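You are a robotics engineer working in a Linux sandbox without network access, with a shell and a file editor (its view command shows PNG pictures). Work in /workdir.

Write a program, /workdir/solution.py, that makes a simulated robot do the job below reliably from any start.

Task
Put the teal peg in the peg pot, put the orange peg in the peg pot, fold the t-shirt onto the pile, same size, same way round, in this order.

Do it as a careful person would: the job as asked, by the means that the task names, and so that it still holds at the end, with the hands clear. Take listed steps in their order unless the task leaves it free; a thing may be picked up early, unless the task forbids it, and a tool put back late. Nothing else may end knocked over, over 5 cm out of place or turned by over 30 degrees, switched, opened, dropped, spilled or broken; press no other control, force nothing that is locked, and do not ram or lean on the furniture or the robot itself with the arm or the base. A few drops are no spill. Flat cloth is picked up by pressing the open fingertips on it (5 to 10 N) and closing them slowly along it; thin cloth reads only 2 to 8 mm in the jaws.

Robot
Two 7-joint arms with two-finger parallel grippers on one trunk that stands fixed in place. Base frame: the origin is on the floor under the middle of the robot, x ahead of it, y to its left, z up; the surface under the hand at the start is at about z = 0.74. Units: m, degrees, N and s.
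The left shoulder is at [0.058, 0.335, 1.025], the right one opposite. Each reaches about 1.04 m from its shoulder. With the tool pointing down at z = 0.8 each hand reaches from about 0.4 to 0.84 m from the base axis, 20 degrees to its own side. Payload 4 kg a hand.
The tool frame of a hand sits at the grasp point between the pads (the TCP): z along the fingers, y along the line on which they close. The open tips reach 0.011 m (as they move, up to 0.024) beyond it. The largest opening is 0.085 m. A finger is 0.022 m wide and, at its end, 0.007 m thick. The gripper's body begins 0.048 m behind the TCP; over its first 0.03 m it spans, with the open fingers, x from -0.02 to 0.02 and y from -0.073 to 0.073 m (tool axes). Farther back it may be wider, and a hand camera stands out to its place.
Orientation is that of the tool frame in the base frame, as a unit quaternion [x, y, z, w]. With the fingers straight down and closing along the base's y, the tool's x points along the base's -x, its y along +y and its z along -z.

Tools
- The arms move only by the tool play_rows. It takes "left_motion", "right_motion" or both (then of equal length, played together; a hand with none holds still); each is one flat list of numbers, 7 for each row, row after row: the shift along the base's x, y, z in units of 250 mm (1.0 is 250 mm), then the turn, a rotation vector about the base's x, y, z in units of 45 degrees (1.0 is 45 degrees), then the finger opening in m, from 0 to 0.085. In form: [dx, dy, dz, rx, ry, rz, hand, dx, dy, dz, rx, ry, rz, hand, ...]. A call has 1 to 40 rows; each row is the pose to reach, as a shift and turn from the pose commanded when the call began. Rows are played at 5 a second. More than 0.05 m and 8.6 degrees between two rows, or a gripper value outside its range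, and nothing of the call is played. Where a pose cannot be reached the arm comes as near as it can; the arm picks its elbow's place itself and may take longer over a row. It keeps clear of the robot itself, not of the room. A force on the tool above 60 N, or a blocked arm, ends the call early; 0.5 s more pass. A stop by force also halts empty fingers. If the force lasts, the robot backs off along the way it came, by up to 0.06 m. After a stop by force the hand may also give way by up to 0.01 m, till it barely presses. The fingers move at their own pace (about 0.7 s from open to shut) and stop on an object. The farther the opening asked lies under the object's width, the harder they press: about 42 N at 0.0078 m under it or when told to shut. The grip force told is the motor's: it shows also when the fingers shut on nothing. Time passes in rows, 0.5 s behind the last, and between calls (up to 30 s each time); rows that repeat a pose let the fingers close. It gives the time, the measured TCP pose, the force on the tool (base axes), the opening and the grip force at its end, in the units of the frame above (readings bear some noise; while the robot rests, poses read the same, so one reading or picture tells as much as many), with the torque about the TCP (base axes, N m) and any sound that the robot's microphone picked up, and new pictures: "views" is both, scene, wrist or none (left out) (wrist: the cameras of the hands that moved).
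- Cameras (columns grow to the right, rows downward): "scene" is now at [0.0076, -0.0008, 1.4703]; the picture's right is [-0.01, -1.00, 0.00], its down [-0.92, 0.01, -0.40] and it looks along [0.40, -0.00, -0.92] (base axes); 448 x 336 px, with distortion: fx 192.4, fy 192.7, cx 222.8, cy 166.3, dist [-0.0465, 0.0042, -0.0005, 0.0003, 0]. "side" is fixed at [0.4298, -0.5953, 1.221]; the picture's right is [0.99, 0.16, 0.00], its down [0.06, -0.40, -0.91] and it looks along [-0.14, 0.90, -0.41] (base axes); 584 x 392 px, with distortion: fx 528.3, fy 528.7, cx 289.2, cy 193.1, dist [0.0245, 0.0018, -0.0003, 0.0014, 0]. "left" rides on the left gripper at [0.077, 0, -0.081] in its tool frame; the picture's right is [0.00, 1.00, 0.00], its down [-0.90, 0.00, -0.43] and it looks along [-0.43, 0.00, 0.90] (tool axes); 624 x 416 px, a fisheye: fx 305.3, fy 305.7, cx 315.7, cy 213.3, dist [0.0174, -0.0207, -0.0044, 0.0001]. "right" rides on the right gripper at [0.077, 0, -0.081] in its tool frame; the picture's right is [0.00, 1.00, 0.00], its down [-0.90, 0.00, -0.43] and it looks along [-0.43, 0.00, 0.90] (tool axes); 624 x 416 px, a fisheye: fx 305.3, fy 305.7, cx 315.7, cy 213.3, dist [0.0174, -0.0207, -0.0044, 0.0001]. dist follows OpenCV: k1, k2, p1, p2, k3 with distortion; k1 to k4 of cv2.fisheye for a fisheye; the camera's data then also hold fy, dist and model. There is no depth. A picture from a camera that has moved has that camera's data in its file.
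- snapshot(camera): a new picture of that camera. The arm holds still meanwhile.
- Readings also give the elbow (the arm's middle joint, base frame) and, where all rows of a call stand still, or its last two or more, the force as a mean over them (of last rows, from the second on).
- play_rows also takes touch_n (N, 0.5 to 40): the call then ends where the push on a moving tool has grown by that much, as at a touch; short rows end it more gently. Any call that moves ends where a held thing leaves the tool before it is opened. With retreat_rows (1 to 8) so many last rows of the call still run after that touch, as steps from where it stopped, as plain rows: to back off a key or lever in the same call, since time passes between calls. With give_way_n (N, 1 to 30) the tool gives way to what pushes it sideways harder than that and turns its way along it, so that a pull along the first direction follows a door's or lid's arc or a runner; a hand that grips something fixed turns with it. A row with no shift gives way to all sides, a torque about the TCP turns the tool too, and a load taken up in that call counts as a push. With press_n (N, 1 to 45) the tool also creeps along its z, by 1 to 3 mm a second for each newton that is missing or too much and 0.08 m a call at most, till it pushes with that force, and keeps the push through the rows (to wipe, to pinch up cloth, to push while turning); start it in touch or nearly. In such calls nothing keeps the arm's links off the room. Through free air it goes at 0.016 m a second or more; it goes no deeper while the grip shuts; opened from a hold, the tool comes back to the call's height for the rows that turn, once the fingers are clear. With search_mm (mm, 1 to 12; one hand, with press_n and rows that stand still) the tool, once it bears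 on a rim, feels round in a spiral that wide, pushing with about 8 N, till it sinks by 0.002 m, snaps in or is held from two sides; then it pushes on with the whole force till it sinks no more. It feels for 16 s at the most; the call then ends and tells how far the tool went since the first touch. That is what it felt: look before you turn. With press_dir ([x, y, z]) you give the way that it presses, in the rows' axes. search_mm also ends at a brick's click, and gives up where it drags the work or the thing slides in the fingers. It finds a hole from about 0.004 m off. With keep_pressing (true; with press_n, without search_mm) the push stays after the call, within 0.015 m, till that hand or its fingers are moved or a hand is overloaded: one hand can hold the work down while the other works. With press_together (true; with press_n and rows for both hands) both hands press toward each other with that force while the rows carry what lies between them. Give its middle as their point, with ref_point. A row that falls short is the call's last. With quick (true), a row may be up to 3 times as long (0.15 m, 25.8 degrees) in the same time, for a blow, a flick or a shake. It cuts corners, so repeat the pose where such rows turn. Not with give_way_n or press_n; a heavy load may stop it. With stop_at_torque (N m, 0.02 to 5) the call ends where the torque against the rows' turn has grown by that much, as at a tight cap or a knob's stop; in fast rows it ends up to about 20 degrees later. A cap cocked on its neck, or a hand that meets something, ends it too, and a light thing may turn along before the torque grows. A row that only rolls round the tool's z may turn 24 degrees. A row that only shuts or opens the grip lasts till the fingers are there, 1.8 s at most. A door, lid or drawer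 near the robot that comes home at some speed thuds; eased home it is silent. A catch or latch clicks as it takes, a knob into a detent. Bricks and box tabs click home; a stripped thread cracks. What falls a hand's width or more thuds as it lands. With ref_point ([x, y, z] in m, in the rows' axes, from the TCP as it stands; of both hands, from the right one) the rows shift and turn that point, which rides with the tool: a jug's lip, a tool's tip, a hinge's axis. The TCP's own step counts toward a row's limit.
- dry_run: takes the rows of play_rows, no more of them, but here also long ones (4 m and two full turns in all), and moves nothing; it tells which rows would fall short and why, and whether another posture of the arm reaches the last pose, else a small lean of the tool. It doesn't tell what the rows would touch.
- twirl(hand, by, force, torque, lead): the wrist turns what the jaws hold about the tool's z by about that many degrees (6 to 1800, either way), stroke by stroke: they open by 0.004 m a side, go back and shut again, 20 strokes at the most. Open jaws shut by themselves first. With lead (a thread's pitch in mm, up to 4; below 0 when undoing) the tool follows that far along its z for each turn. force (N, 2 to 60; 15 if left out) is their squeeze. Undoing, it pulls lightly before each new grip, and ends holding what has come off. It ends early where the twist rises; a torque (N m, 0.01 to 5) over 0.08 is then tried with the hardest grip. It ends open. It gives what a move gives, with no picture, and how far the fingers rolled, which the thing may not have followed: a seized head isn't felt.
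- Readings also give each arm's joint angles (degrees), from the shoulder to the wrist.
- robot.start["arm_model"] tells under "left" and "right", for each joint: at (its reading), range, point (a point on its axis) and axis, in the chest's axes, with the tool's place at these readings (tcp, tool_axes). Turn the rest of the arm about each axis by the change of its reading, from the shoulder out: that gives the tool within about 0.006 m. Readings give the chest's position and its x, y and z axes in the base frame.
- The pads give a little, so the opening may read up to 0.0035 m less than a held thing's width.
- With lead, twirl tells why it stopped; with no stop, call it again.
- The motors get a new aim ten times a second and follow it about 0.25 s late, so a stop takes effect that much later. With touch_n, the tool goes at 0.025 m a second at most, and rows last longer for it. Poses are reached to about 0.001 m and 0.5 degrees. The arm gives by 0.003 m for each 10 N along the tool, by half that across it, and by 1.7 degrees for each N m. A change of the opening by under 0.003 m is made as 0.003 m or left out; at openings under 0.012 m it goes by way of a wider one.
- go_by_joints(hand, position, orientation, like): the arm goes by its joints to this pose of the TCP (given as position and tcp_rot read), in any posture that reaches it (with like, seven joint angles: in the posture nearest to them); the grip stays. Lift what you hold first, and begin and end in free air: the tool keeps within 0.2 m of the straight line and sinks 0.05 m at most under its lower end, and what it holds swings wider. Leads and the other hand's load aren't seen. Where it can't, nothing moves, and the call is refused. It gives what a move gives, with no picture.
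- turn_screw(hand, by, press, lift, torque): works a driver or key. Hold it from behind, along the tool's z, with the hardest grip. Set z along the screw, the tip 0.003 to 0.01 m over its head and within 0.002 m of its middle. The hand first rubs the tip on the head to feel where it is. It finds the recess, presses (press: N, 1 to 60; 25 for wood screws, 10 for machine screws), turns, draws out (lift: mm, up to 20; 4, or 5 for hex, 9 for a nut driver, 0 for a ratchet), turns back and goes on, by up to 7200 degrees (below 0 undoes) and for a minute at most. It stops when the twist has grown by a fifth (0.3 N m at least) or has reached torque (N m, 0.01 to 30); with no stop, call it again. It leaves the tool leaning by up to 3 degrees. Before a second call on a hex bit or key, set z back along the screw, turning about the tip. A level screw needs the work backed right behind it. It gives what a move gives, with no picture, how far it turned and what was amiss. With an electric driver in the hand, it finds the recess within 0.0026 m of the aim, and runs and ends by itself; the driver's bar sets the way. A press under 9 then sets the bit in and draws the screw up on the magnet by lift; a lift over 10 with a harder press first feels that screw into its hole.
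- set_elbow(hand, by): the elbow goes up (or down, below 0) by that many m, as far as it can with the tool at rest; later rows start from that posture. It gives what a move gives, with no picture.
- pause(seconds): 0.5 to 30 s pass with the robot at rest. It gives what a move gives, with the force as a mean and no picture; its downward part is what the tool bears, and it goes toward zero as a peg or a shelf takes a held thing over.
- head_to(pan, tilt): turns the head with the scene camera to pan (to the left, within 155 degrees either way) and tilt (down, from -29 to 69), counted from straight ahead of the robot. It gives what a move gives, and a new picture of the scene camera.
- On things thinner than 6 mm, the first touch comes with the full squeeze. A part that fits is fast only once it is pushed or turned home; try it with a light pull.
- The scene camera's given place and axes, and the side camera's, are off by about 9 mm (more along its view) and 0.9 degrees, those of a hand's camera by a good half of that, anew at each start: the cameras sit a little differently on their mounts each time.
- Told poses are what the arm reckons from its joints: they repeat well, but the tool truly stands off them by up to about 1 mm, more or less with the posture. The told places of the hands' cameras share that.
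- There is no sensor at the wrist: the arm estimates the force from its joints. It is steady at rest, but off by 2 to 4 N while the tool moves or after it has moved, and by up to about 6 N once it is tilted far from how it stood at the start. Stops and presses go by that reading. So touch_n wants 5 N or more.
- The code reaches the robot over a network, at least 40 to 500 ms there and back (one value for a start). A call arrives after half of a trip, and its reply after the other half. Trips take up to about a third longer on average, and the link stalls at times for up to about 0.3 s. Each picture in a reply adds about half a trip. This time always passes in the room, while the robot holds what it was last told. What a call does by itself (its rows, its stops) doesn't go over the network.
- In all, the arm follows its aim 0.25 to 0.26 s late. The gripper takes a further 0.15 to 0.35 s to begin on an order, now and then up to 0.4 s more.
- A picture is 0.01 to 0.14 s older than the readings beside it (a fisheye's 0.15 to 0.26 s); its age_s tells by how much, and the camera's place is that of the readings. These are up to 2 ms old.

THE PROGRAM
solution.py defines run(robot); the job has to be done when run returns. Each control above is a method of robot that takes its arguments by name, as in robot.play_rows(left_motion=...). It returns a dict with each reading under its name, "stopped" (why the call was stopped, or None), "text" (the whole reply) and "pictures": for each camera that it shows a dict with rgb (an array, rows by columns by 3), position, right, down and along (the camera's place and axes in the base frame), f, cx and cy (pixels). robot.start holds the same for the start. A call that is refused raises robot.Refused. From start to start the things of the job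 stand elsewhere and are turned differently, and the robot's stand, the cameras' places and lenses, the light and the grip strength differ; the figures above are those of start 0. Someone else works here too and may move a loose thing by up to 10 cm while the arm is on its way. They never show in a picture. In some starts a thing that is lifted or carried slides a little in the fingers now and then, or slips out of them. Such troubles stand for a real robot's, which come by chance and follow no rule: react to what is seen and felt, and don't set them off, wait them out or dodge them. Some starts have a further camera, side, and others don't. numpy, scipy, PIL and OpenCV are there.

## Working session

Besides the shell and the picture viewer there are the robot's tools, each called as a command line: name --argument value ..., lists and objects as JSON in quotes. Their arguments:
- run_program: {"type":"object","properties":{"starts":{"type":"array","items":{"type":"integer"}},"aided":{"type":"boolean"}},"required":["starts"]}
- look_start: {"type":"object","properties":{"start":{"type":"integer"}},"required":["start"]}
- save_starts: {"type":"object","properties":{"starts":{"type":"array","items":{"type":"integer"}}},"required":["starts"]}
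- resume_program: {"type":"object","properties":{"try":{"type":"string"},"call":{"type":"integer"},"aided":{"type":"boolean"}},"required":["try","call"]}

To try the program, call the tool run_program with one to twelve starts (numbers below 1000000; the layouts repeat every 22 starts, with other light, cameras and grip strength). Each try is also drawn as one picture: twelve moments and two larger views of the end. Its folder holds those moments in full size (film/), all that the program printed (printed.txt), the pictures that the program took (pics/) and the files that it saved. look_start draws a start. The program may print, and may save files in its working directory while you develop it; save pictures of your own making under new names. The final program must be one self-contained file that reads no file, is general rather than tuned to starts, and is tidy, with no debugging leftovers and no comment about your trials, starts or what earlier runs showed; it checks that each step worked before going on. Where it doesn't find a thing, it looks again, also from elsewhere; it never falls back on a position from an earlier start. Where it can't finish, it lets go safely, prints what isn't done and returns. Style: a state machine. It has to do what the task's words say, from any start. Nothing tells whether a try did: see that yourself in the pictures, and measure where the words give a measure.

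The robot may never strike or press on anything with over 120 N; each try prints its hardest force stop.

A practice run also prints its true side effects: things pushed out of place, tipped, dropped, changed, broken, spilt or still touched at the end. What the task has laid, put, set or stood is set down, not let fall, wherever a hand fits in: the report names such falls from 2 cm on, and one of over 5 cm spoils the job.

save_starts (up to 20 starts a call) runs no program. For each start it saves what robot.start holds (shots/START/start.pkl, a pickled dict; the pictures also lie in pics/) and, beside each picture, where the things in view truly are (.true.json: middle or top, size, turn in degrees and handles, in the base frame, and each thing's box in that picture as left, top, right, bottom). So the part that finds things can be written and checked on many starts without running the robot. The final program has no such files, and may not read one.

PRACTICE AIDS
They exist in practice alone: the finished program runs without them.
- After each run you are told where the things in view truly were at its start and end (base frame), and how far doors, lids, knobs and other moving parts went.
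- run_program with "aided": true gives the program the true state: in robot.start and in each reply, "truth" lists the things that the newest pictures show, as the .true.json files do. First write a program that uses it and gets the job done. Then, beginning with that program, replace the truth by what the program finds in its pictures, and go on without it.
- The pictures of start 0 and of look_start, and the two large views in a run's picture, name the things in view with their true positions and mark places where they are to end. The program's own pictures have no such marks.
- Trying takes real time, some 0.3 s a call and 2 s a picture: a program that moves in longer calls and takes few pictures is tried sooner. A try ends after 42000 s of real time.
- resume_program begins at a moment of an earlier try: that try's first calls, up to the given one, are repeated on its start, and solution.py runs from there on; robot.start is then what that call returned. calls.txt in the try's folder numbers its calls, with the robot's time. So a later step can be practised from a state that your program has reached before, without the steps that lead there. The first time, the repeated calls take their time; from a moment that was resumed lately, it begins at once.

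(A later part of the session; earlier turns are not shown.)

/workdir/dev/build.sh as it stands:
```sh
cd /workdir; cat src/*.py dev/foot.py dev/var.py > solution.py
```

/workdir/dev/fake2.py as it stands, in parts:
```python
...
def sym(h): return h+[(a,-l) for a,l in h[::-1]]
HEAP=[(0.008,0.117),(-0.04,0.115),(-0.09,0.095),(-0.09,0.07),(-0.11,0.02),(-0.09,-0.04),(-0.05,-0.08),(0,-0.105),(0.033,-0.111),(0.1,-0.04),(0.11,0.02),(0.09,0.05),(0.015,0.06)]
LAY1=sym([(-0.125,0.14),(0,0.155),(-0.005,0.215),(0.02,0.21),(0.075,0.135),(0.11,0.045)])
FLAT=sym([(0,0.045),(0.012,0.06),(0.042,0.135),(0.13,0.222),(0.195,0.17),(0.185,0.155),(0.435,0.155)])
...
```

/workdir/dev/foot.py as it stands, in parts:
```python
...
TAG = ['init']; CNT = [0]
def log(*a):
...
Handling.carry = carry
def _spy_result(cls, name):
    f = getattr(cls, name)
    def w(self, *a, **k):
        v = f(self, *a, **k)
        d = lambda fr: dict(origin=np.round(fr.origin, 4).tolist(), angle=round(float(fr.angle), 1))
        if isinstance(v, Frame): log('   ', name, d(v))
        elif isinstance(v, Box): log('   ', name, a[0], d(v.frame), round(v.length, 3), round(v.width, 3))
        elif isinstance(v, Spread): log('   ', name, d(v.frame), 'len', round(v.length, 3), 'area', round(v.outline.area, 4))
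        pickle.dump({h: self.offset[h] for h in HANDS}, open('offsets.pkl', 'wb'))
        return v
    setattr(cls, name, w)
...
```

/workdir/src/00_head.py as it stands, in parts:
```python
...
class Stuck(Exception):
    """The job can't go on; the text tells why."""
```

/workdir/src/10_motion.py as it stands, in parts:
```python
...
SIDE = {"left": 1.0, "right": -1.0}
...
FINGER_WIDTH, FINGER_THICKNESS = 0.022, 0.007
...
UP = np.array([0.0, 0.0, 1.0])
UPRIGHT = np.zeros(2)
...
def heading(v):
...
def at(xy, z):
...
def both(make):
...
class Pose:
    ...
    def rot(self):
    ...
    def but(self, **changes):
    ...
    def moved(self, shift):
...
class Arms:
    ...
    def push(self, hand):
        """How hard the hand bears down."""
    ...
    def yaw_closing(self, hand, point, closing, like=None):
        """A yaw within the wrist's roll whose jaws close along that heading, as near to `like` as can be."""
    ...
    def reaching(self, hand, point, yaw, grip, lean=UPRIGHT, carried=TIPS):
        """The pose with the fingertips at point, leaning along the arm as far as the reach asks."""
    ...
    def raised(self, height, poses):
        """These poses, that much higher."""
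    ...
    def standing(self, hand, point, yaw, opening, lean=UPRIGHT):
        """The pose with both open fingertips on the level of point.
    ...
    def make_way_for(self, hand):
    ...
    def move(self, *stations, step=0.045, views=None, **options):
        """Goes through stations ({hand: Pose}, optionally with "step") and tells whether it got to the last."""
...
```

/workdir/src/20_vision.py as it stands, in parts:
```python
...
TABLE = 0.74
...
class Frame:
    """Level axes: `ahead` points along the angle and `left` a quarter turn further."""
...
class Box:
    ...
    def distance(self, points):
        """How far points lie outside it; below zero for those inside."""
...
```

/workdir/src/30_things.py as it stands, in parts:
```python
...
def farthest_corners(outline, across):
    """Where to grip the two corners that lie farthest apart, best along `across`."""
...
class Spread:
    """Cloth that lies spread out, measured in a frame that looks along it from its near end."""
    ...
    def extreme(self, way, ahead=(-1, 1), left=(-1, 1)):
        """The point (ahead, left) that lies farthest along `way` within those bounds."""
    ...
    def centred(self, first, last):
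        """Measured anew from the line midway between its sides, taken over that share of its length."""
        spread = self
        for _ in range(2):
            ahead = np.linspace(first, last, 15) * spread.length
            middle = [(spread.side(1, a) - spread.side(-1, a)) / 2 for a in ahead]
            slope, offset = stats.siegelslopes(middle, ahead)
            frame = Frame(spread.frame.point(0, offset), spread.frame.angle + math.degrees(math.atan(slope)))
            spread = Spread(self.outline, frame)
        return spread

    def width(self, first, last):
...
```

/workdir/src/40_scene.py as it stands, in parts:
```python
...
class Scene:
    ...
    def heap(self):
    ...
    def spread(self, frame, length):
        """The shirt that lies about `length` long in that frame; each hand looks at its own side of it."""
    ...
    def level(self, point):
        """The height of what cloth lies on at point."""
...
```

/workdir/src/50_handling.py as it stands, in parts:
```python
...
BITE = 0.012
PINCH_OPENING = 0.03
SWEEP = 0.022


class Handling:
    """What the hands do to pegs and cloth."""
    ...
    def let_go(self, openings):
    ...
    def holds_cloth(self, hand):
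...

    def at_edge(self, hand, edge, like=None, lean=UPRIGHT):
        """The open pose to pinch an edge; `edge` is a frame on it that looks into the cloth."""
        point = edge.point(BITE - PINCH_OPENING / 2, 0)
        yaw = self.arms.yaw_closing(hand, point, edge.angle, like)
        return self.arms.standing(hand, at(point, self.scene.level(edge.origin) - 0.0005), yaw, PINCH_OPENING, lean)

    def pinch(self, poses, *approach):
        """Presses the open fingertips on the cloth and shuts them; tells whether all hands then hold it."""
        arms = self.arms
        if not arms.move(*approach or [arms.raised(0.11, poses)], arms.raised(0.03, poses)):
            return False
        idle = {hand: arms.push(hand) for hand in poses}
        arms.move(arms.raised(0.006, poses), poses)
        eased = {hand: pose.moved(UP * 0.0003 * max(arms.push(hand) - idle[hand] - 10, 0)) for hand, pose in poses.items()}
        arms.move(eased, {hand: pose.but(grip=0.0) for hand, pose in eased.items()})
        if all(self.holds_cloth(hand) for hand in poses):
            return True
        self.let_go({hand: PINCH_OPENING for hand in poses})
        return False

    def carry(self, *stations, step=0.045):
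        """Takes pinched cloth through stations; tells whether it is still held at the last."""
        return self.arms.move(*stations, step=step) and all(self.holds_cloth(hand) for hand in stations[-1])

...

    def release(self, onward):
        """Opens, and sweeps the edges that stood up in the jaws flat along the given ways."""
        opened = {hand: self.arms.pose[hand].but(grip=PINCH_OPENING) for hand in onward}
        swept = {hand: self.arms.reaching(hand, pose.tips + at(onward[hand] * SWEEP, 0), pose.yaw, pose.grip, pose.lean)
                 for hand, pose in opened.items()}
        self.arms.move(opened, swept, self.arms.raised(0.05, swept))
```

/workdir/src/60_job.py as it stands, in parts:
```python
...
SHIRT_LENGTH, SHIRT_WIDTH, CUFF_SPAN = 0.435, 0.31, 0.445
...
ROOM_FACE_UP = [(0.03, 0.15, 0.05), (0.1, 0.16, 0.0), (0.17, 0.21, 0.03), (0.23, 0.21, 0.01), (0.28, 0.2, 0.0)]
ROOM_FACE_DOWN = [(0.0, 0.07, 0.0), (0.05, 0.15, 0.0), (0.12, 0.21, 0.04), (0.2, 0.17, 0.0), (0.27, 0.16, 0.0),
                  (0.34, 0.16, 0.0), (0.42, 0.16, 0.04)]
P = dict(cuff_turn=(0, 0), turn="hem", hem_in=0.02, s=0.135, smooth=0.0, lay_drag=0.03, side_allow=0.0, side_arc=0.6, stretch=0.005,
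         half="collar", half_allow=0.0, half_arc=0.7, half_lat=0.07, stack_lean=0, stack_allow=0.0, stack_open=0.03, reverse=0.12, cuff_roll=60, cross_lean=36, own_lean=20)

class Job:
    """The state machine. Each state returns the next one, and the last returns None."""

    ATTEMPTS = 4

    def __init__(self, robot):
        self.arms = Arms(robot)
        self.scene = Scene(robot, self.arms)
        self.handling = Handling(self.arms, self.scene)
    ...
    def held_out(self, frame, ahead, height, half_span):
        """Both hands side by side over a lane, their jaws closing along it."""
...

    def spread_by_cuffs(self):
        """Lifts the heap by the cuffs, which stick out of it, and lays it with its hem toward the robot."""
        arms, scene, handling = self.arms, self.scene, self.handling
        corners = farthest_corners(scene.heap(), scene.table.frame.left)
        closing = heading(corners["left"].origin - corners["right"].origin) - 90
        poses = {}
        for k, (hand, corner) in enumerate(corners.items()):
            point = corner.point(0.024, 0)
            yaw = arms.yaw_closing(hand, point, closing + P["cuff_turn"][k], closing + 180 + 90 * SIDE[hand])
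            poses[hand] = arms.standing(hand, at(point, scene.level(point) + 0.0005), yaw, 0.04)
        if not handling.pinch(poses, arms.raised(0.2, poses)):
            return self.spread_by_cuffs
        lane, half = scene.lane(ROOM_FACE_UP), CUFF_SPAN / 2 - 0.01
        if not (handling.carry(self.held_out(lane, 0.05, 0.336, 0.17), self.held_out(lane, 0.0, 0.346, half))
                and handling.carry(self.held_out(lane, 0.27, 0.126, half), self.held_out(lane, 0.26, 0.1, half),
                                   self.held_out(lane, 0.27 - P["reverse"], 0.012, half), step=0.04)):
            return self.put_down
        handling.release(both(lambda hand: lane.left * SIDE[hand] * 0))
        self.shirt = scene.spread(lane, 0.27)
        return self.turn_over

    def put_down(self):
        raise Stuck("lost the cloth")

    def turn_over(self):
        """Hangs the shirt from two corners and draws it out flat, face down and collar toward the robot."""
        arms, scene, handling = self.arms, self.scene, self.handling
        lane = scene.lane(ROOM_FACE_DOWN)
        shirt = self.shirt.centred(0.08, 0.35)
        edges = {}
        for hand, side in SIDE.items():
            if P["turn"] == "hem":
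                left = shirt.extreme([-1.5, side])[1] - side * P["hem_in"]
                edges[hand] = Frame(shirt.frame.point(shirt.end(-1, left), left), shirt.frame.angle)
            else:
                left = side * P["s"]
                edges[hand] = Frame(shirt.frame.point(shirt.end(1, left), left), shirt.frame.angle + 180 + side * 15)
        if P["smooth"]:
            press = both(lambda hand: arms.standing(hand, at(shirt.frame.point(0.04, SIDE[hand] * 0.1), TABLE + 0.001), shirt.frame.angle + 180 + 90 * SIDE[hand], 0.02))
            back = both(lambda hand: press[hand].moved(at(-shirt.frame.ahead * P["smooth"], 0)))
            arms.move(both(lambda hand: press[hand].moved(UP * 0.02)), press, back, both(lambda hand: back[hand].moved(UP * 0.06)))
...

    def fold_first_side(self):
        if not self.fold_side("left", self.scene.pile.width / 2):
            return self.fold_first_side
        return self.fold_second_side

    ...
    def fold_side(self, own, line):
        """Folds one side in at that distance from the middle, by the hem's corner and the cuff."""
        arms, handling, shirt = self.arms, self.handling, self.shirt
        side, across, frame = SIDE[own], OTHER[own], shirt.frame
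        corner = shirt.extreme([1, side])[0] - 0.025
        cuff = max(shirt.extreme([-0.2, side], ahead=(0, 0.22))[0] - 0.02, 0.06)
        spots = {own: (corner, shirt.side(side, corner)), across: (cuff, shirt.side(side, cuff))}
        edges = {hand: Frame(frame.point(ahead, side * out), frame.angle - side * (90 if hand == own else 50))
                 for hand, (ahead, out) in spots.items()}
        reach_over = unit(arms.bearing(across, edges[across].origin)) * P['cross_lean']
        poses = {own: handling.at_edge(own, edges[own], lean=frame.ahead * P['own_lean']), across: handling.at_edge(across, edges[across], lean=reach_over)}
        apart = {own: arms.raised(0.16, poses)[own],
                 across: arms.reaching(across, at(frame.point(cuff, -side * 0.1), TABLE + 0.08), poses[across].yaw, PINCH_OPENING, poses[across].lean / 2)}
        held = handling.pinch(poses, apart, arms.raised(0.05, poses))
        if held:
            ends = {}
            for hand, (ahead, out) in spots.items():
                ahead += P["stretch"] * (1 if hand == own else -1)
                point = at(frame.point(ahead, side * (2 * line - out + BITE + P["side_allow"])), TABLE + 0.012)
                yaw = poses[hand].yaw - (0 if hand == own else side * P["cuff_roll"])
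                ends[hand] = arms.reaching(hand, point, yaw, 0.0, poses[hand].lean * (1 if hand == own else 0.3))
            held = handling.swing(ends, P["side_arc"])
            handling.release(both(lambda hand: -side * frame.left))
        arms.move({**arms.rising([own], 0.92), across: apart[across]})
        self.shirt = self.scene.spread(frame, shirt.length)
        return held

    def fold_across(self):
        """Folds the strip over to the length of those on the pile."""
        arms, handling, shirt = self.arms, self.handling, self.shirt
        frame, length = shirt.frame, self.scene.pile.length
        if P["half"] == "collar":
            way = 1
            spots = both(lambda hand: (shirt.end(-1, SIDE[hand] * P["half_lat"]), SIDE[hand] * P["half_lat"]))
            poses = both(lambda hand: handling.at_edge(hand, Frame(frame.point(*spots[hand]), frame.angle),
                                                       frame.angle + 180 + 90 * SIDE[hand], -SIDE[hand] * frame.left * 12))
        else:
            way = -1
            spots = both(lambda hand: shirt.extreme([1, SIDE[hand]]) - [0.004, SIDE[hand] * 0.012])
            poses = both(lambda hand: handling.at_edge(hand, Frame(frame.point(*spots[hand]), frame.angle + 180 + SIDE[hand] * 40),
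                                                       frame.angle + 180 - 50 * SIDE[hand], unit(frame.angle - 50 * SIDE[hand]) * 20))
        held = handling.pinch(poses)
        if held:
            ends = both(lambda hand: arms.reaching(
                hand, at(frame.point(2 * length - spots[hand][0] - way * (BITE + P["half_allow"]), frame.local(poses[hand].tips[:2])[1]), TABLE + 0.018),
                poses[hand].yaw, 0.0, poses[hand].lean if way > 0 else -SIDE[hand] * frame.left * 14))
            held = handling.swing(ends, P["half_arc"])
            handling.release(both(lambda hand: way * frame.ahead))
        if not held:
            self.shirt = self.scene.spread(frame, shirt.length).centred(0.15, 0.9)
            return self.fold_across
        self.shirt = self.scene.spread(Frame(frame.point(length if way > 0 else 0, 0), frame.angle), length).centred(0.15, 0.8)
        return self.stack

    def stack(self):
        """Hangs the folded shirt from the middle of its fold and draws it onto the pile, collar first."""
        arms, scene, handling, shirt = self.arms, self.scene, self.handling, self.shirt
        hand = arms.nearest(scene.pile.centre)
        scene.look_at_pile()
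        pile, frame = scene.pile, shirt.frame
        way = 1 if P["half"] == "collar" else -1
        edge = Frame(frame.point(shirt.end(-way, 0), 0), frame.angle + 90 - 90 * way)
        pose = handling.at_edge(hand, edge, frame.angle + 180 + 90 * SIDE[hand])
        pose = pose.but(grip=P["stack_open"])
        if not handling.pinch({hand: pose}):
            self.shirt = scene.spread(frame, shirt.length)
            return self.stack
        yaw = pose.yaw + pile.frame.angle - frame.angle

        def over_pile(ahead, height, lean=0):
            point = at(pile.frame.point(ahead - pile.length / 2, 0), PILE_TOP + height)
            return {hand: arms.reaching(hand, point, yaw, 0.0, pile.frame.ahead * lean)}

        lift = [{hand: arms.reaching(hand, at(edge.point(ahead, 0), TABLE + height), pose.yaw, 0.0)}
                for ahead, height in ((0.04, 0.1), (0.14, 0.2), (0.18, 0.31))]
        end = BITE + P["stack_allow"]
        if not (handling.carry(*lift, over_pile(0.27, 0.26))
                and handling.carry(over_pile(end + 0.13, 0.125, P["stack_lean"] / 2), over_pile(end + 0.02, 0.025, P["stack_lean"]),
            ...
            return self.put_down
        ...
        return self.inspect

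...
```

```bash
cd /workdir; python3 - <<'E'
s=open('src/50_handling.py').read()
old=s[s.index('    def pinch('):s.index('    def carry(')]
new='''    def has_room(self, poses):
        """Whether the hands stay clear of each other, and their fingers of the pot."""
        tips = [pose.tips[:2] for pose in poses.values()]
        if len(tips) > 1 and np.linalg.norm(tips[0] - tips[1]) < HANDS_APART:
            return False
        fingers = [pose.tips + pose.rot.apply([x * FINGER_WIDTH / 2, y * (pose.grip / 2 + 0.02), -z * 0.045])
                   for pose in poses.values() for x in (-1, 1) for y in (-1, 0, 1) for z in (0, 1)]
        return self.scene.pot.distance(np.array(fingers)[:, :2]).min() > 0.002

    def pinch(self, poses, *approach):
        """Presses the open fingertips on the cloth and shuts them; tells whether all hands then hold it.

        A hand that comes up empty tries once more, wider and a little lower.
        """
        arms = self.arms
        if not (self.has_room(poses) and arms.move(*approach or [arms.raised(0.11, poses)], arms.raised(0.03, poses))):
            return False
        idle = {hand: arms.push(hand) for hand in poses}
        empty = poses
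        for _ in range(2):
            arms.move(arms.raised(0.006, empty), empty)
            eased = {hand: pose.moved(UP * 0.0003 * max(arms.push(hand) - idle[hand] - 10, 0)) for hand, pose in empty.items()}
            arms.move(eased, {hand: pose.but(grip=0.0) for hand, pose in eased.items()})
            empty = {hand: pose.but(grip=pose.grip + 0.014).moved(UP * -0.003)
                     for hand, pose in poses.items() if not self.holds_cloth(hand)}
            if not empty:
                return True
        self.let_go({hand: PINCH_OPENING for hand in poses})
        return False

'''
s=s.replace(old,new).replace("SWEEP = 0.022\n","SWEEP = 0.022\nHANDS_APART = 0.13\n")
s=s.replace('''    def at_edge(self, hand, edge, like=None, lean=UPRIGHT):
        """The open pose to pinch an edge; `edge` is a frame on it that looks into the cloth."""
        point = edge.point(BITE - PINCH_OPENING / 2, 0)
        yaw = self.arms.yaw_closing(hand, point, edge.angle, like)
        return self.arms.standing(hand, at(point, self.scene.level(edge.origin) - 0.0005), yaw, PINCH_OPENING, lean)
''','''    def at_edge(self, hand, edge, like=None, lean=UPRIGHT, bite=BITE, opening=PINCH_OPENING):
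        """The open pose to pinch an edge; `edge` is a frame on it that looks into the cloth."""
        point = edge.point(bite - opening / 2, 0)
        yaw = self.arms.yaw_closing(hand, point, edge.angle, like)
        return self.arms.standing(hand, at(point, self.scene.level(edge.origin) - 0.001), yaw, opening, lean)
''')
s=s.replace('''    def release(self, onward):
        """Opens, and sweeps the edges that stood up in the jaws flat along the given ways."""
        opened = {hand: self.arms.pose[hand].but(grip=PINCH_OPENING) for hand in onward}
        swept = {hand: self.arms.reaching(hand, pose.tips + at(onward[hand] * SWEEP, 0)''','''    def release(self, onward):
        """Opens, and sweeps the edges that stood up in the jaws flat along the given ways."""
        opened = {hand: self.arms.pose[hand].but(grip=PINCH_OPENING) for hand in onward}
        swept = {hand: self.arms.reaching(hand, pose.tips + at(onward[hand] * P["sweep"], 0)''')
open('src/50_handling.py','w').write(s)

s=open('src/30_things.py').read()
s=s.replace('''            frame = Frame(spread.frame.point(0, offset), spread.frame.angle + math.degrees(math.atan(slope)))
''','''            slope = np.clip(slope, -0.15, 0.15)
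            offset = np.median(middle - slope * ahead)
            frame = Frame(spread.frame.point(0, offset), spread.frame.angle + math.degrees(math.atan(slope)))
''').replace("slope, offset = stats.siegelslopes(middle, ahead)\n            slope = np.clip(slope, -0.15, 0.15)","slope = np.clip(stats.siegelslopes(middle, ahead)[0], -0.15, 0.15)")
open('src/30_things.py','w').write(s)

s=open('src/60_job.py').read()
a=s.index('P = dict('); b=s.index('class Job')
s=s[:a]+'''P = dict(turn="hem", hem_in=0.018, hem_stretch=0.0, s=0.125, lay_drag=0.03, side_allow=0.0, side_arc=0.6, stretch=0.005, sweep=0.022,
         half="hem", half_allow=0.0, half_arc=0.7, half_lat=0.075, stack_lean=0, stack_allow=0.0, stack_open=0.03, stack_bite=0.012,
         cuff_roll=60, cross_lean=36, own_lean=20, lay_lean=0, drop=0.012, half_drop=0.018)


'''+s[b:]
a=s.index('    def spread_by_cuffs'); b=s.index('    def fold_first_side')
s=s[:a]+'''    def spread_by_cuffs(self):
        """Lifts the heap by the cuffs, which stick out of it, and lays it with its hem toward the robot."""
        arms, scene, handling = self.arms, self.scene, self.handling
        poses = {}
        for hand, corner in farthest_corners(scene.heap(), scene.table.frame.left).items():
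            yaw = arms.yaw_closing(hand, corner.origin, corner.angle, scene.table.frame.angle + 200 + 90 * SIDE[hand])
            poses[hand] = arms.standing(hand, at(corner.origin, scene.level(corner.origin) + 0.0005), yaw, 0.04)
        if not handling.pinch(poses, arms.raised(0.2, poses)):
            return self.spread_by_cuffs
        lane, half = scene.lane(ROOM_FACE_UP), CUFF_SPAN / 2 - 0.011
        if P["turn"] == "hem":
            lay = [self.held_out(lane, 0.27, 0.11, half), self.held_out(lane, 0.26, 0.012, half - 0.02)]
        else:
            lay = [self.held_out(lane, 0.3, 0.126, half), self.held_out(lane, 0.29, 0.1, half), self.held_out(lane, 0.2, 0.012, half)]
        if not (handling.carry(self.held_out(lane, 0.05, 0.336, 0.17), self.held_out(lane, -0.02, 0.346, half))
                and handling.carry(*lay, step=0.04)):
            return self.put_down
        handling.let_go(both(lambda hand: PINCH_OPENING))
        self.shirt = scene.spread(lane, 0.27)
        return self.turn_over

    def put_down(self):
        raise Stuck("lost the cloth")

    def turn_over(self):
        """Hangs the shirt from two corners and draws it out flat, face down and collar toward the robot."""
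        arms, scene, handling, shirt = self.arms, self.scene, self.handling, self.shirt
        lane = scene.lane(ROOM_FACE_DOWN)
        corners = both(lambda hand: shirt.frame.point(*shirt.extreme([-1.5, SIDE[hand]], ahead=(0, 0.08))))
        shirt = Spread(shirt.outline, Frame((corners["left"] + corners["right"]) / 2, heading(corners["left"] - corners["right"]) - 90))
        half = np.linalg.norm(corners["left"] - corners["right"]) / 2 - P["hem_in"]
        if P["turn"] == "hem":
            edges = both(lambda hand: Frame(shirt.frame.point(shirt.end(-1, SIDE[hand] * half), SIDE[hand] * half), shirt.frame.angle))
        else:
            half = P["s"]
            edges = both(lambda hand: Frame(shirt.frame.point(shirt.end(1, SIDE[hand] * half), SIDE[hand] * half), shirt.frame.angle + 180 + SIDE[hand] * 15))
        if not handling.pinch(both(lambda hand: handling.at_edge(hand, edges[hand], shirt.frame.angle + 180 + 90 * SIDE[hand]))):
            self.shirt = scene.spread(self.shirt.frame, self.shirt.length)
            return self.turn_over
        half += P["hem_stretch"]
        if P["turn"] == "hem":
            way = 1
            lift = both(lambda hand: arms.reaching(hand, arms.pose[hand].tips + at(shirt.frame.ahead * 0.04, 0.2), arms.pose[hand].yaw, 0.0))
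            hang = [lift, self.held_out(lane, 0.04, 0.42, half), self.held_out(lane, -P["lay_drag"], 0.46, half)]
            end = SHIRT_LENGTH
            lay = [self.held_out(lane, end - 0.22, 0.23, half), self.held_out(lane, end - 0.03, 0.03, half), self.held_out(lane, end, 0.01, half)]
        else:
            way = -1
            lift = both(lambda hand: arms.reaching(hand, arms.pose[hand].tips + UP * 0.2, arms.pose[hand].yaw, 0.0))
            hang = [lift, self.held_out(lane, 0.39, 0.446, half), self.held_out(lane, 0.5, 0.456, half)]
            lay = [self.held_out(lane, 0.28, 0.246, half), self.held_out(lane, 0.07, 0.031, half), self.held_out(lane, 0.04, 0.008, half)]
        if not (handling.carry(*hang) and handling.carry(*lay)):
            return self.put_down
        handling.release(both(lambda hand: lane.ahead * way))
        self.shirt = scene.spread(lane, SHIRT_LENGTH).centred(0.52, 0.92)
        if not (self.shirt.length > 0.37 and self.shirt.width(0.52, 0.92) > 0.24):
            raise Stuck("not flat")
        return self.fold_first_side

'''+s[b:]
s=s.replace("cuff = max(shirt.extreme([-0.2, side], ahead=(0, 0.22))[0] - 0.02, 0.06)","cuff = shirt.extreme([-0.2, side], ahead=(0.08, 0.14))[0] - 0.02")
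s=s.replace('side * (2 * line - out + BITE + P["side_allow"])), TABLE + 0.012)','side * (2 * line - out + BITE + P["side_allow"])), TABLE + P["drop"])')
s=s.replace('[1]), TABLE + 0.018)','[1]), TABLE + P["half_drop"])')
s=s.replace('''        pose = handling.at_edge(hand, edge, frame.angle + 180 + 90 * SIDE[hand])
        pose = pose.but(grip=P["stack_open"])
''','''        pose = handling.at_edge(hand, edge, frame.angle + 180 + 90 * SIDE[hand], bite=P["stack_bite"], opening=P["stack_open"])
        arms.make_way_for(hand)
''')
s=s.replace('end = BITE + P["stack_allow"]','end = P["stack_bite"] + P["stack_allow"]')
open('src/60_job.py','w').write(s)

s=open('dev/foot.py').read()
s=s.replace("def _spy_result","""_pinch = Handling.pinch
def pinch(self, poses, *a, **k):
    c = CNT[0] + 1; ok = _pinch(self, poses, *a, **k)
    log('    PINCH', dict(tag=TAG[0], call=c, hands={h: (p.tips.round(4).tolist(), round(float(p.yaw), 1), float(p.grip), float(self.arms.width(h)) * ok) for h, p in poses.items()}))
    return ok
Handling.pinch = pinch
def _spy_result""")
open('dev/foot.py','w').write(s)
s=open('dev/fake2.py').read()
s=s.replace("LAY1=sym([(-0.125,0.14),(0,0.155),(-0.005,0.215),(0.02,0.21),(0.075,0.135),(0.11,0.045)])","LAY1=sym([(-0.2,0.155),(0,0.155),(-0.005,0.215),(0.02,0.21),(0.075,0.135),(0.11,0.045)])")
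open('dev/fake2.py','w').write(s)
E
time python3 dev/fake2.py "range(22)" "dict()" | cut -c1-330
```

```text
0 stage 6 t 183 awake 52 calls 76 pics 21 stack:unwind=1 | on pile [-0.1140515  -0.09655143] [0.11759821 0.09618019] 0.23032277334514517 0.19060612601678528 0.04388185164231481
1 stage 2 t 100 awake 21 calls 46 pics 15  | Stuck: the left hand can't reach [1.12 0.08 0.74]
2 stage 6 t 195 awake 58 calls 76 pics 21 stack:unwind=1 | on pile [-0.11410175 -0.09632141] [0.11793644 0.09678825] 0.22998655799430398 0.1904241638469681 0.04386831885443162
3 stage 6 t 193 awake 55 calls 76 pics 21 fold_second_side:arms=0.03(c52 [ 0.43 -0.43  0.81] [ 0.73 -0.37  0.82]) stack:unwind=1 | on pile [-0.11407148 -0.09643477] [0.11743823 0.09624918] 0.23052868254417014 0.19056568828377773 0.04375454366008751
4 stage 6 t 195 awake 56 calls 76 pics 21 stack:unwind=1 | on pile [-0.11407505 -0.09630095] [0.11814688 0.09652909] 0.23035185552825968 0.19037925683875612 0.043969150856719354
5 stage 6 t 186 awake 53 calls 75 pics 21 put_teal_peg:pot=0.00461(c14 [0.55 0.27 0.77] [ 0.35 -0.52  1.06]) stack:unwind=1 | on pile [-0.11413353 -0.09671257] [0.1184539 0.0965651] 0.22958545169744882 0.18971923383925904 0.04409129858025024
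6 stage 6 t 191 awake 53 calls 77 pics 21 put_orange_peg:lim=5.1(c20 [  39   32  -12  139   45   25 -170] [-33   6   0  98   0  76   1]) spread_by_cuffs:unwind=1 stack:unwind=1 | on pile [-0.1139221  -0.09662734] [0.11791561 0.09630607] 0.23029074388174808 0.1902861292538658 0.04392745116147073
7 stage 6 t 194 awake 56 calls 76 pics 21 stack:unwind=1 | on pile [-0.11391317 -0.09670787] [0.1176022  0.09608621] 0.23014732384455033 0.1903709317791866 0.043809315748371186
8 stage 6 t 189 awake 54 calls 76 pics 21 stack:unwind=1 | on pile [-0.1138708  -0.09659627] [0.11820918 0.09614422] 0.2298787081183332 0.1901596785974672 0.04395695703674946
9 stage 6 t 197 awake 58 calls 76 pics 21 stack:unwind=1 | on pile [-0.11426115 -0.09653667] [0.11814434 0.09636644] 0.2297857971246106 0.18982580734903604 0.044023607943895274
10 stage 6 t 187 awake 54 calls 75 pics 21  | on pile [-0.11422618 -0.09592785] [0.11773133 0.09671216] 0.23057297858690506 0.19040488801648672 0.04393906760336785
11 stage 6 t 199 awake 58 calls 76 pics 21 stack:unwind=1 | on pile [-0.11412635 -0.09651794] [0.11774155 0.09652541] 0.23026101791913478 0.18956896195144352 0.044013376113216394
12 stage 6 t 193 awake 53 calls 75 pics 21  | on pile [-0.11399292 -0.09677009] [0.11826588 0.09622868] 0.2295797050961042 0.18987713593472222 0.0441172870194884
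13 stage 6 t 187 awake 54 calls 75 pics 21  | on pile [-0.11403037 -0.09681277] [0.11830428 0.09616182] 0.2295221702148046 0.18970917066694004 0.044113467345717826
14 stage 0 t 58 awake 0 calls 28 pics 9  | Stuck: the right hand can't reach [0.82 0.35 0.74]
15 stage 6 t 198 awake 57 calls 76 pics 21 stack:unwind=1 | on pile [-0.1140183  -0.09640181] [0.11725334 0.09643712] 0.2304534596890397 0.19027536327744243 0.04389580521027651
16 stage 6 t 195 awake 58 calls 75 pics 21  | on pile [-0.11454875 -0.09685697] [0.11804596 0.09630949] 0.23016604930564405 0.18969740762128362 0.04409527502260823
17 stage 6 t 191 awake 53 calls 75 pics 21  | on pile [-0.11421413 -0.09620226] [0.11803015 0.09642659] 0.2302212209813425 0.1905669308121084 0.04393488622302283
18 stage 6 t 197 awake 56 calls 76 pics 21 stack:unwind=1 | on pile [-0.11418931 -0.09619479] [0.11829226 0.09645193] 0.22971794116433236 0.18974862683378266 0.044088634732470385
19 stage 6 t 189 awake 54 calls 76 pics 21 stack:unwind=1 | on pile [-0.11434753 -0.09669073] [0.1176584  0.09646452] 0.23057477136566568 0.19011340445953565 0.04397297719953628
20 stage 6 t 189 awake 55 calls 75 pics 21  | on pile [-0.11432899 -0.09641112] [0.1177406 0.0961755] 0.2303252569260374 0.1902007651470794 0.04388746013781149
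21 stage 6 t 203 awake 56 calls 74 pics 21 spread_by_cuffs:arms=-0.0309(c31 [0.55 0.27 0.76] [0.7  0.17 0.77]) fold_first_side:arms=0.0375(c47 [0.81 0.37 0.8 ] [0.51 0.37 0.83]) | on pile [-0.11375441 -0.09641101] [0.11733953 0.09604283] 0.22992551043266884 0.1901648999294102 0.04385163378945283
real	1m18.592s
user	2m22.223s
sys	0m5.013s
```

```bash
cd /workdir; cat > dev/var.py <<'E'
SNAP = True
VAR = {66: dict(), 67: dict(half='collar'), 68: dict(stack_lean=30), 69: dict(lay_drag=0.06, side_arc=0.8), 70: dict(turn='sh'),
       71: dict(hem_stretch=0.004, stack_bite=0.025, stack_open=0.05), 72: dict(half='collar', stack_lean=30), 73: dict(sweep=0.0),
       74: dict(turn='sh', s=0.135, half='collar'), 75: dict(side_arc=0.45, half_arc=0.55), 76: dict(drop=0.006, half_drop=0.012, stack_lean=45),
       77: dict(stack_bite=0.025, stack_open=0.04, stack_lean=20)}
E
sh dev/build.sh; for v in "2 dict(stack_lean=30)" "3 dict(lay_drag=0.06,side_arc=0.8)" "4 dict(turn='sh')" "6 dict(half='collar',stack_lean=30)" "8 dict(turn='sh',s=0.135,half='collar')" "10 dict(stack_lean=45)"; do set -- $v; python3 dev/fake2.py "[$1]" "$2" | cut -c1-250; done; V=1 python3 dev/fake2.py "[1]" 2>&1 | tail -18 | cut -c1-200
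```

```text
2 stage 6 t 196 awake 58 calls 76 pics 21 stack:unwind=1 | on pile [-0.114101   -0.09598166] [0.1178979  0.09679281] 0.22998655799430398 0.1904241638469681 0.04386342114317603
3 stage 6 t 194 awake 56 calls 76 pics 21 fold_second_side:arms=0.0234(c55 [ 0.43 -0.38  0.84] [ 0.73 -0.34  0.81]) stack:unwind=1 | on pile [-0.11407151 -0.09643477] [0.11743821 0.09624917] 0.2305286811436047 0.1905657020614142 0.04375454136845842
4 stage 6 t 195 awake 57 calls 76 pics 21 stack:unwind=1 | on pile [-0.11407502 -0.09630095] [0.11814685 0.09652909] 0.23035185715876125 0.19037928886155348 0.04396914953741152
6 stage 6 t 193 awake 53 calls 77 pics 21 put_orange_peg:lim=5.1(c20 [  39   32  -12  139   45   25 -170] [-33   6   0  98   0  76   1]) spread_by_cuffs:unwind=1 stack:unwind=1 | on pile [-0.11412537 -0.09662458] [0.11753967 0.09632475] 0.23029103046
8 stage 6 t 190 awake 54 calls 75 pics 21  | on pile [-0.11387077 -0.09659631] [0.11820918 0.09614425] 0.22987883292246378 0.19015992951876842 0.043956957033996935
10 stage 6 t 188 awake 54 calls 75 pics 21  | on pile [-0.11448406 -0.09608452] [0.11729851 0.09673477] 0.23057297858690506 0.19040488801648672 0.04393935152292205
spread_by_cuff [0.35 0.52 1.06] [-30   5   4  98   0  76   0] | [ 0.44 -0.03  1.02] [ 18  29 -33  78  16  77 -12]
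spread_by_cuff [0.37 0.   0.79] [ 32  41 -23 104  24  39 -80] | [ 0.54 -0.09  0.79] [ 18  48 -15  84  15  49 -54]
spread_by_cuff [0.37 0.   0.76] [ 33  44 -21 105  26  35 -82] | [ 0.54 -0.09  0.76] [ 19  51 -14  85  15  46 -54]
spread_by_cuff [0.37 0.   0.76] [ 33  44 -21 105  26  35 -82] | [ 0.54 -0.09  0.76] [ 19  51 -14  85  15  46 -54]
spread_by_cuff [0.48 0.1  1.11] [  24   23   -8   66    3   91 -121] | [ 0.48 -0.32  1.11] [  3  14   3  78  -1  88 -90]
spread_by_cuff [0.75 0.08 0.78] [  18   72   -5   32    5   71 -111] | [ 0.76 -0.3   0.78] [  3  69   4  36  -4  74 -91]
spread_by_cuff [0.75 0.08 0.78] [  18   72   -5   32    5   71 -111] | [ 0.76 -0.3   0.78] [  3  69   4  36  -4  74 -91]
spread_by_cuff [0.75 0.08 0.88] [  18   65   -5   29    5   78 -111] | [ 0.76 -0.3   0.88] [  3  62   4  34  -3  82 -91]
spread_by_cuff [0.62 0.01 1.02] [  28   50   -5   34    4   94 -121] | [ 0.63 -0.23  1.02] [ 11  39   4  55  -2  86 -99]
turn_over      [0.55 0.03 0.79] [  29   51   -5   75    5   54 -125] | [ 0.55 -0.25  0.79] [ 11  43   3  94  -3  43 -97]
turn_over      [0.55 0.03 0.76] [  29   54   -5   76    5   50 -125] | [ 0.55 -0.25  0.76] [ 11  46   2  95  -3  39 -97]
turn_over      [0.55 0.03 0.76] [  29   54   -5   76    5   50 -125] | [ 0.55 -0.25  0.76] [ 11  46   2  95  -3  39 -97]
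turn_over      [0.28 0.06 1.22] [  38    1  -13   73    0   98 -135] | [ 0.28 -0.22  1.22] [  22  -13   -3   85   -1  100 -115]
turn_over      [0.75 0.06 0.77] [  21   73   -3   29    3   72 -112] | [ 0.75 -0.22  0.77] [ 10  70   5  35  -5  75 -98]
turn_over      [0.77 0.06 0.82] [  20   70   -3   27    3   73 -112] | [ 0.77 -0.22  0.82] [ 10  68   5  32  -5  77 -98]
turn_over      [0.53 0.04 1.02] [  29   36   -4   62    3   83 -123] | [ 0.53 -0.2   1.02] [  18   26    4   78   -2   76 -104]
turn_over      [0.73 0.08 1.06] [  19   47   -3   35    3   80 -111] | [ 0.75 -0.22  1.07] [ 10  48   5  31  -4  87 -97]
1 stage 2 t 100 awake 21 calls 46 pics 15  | Stuck: the left hand can't reach [1.12 0.08 0.74]
```

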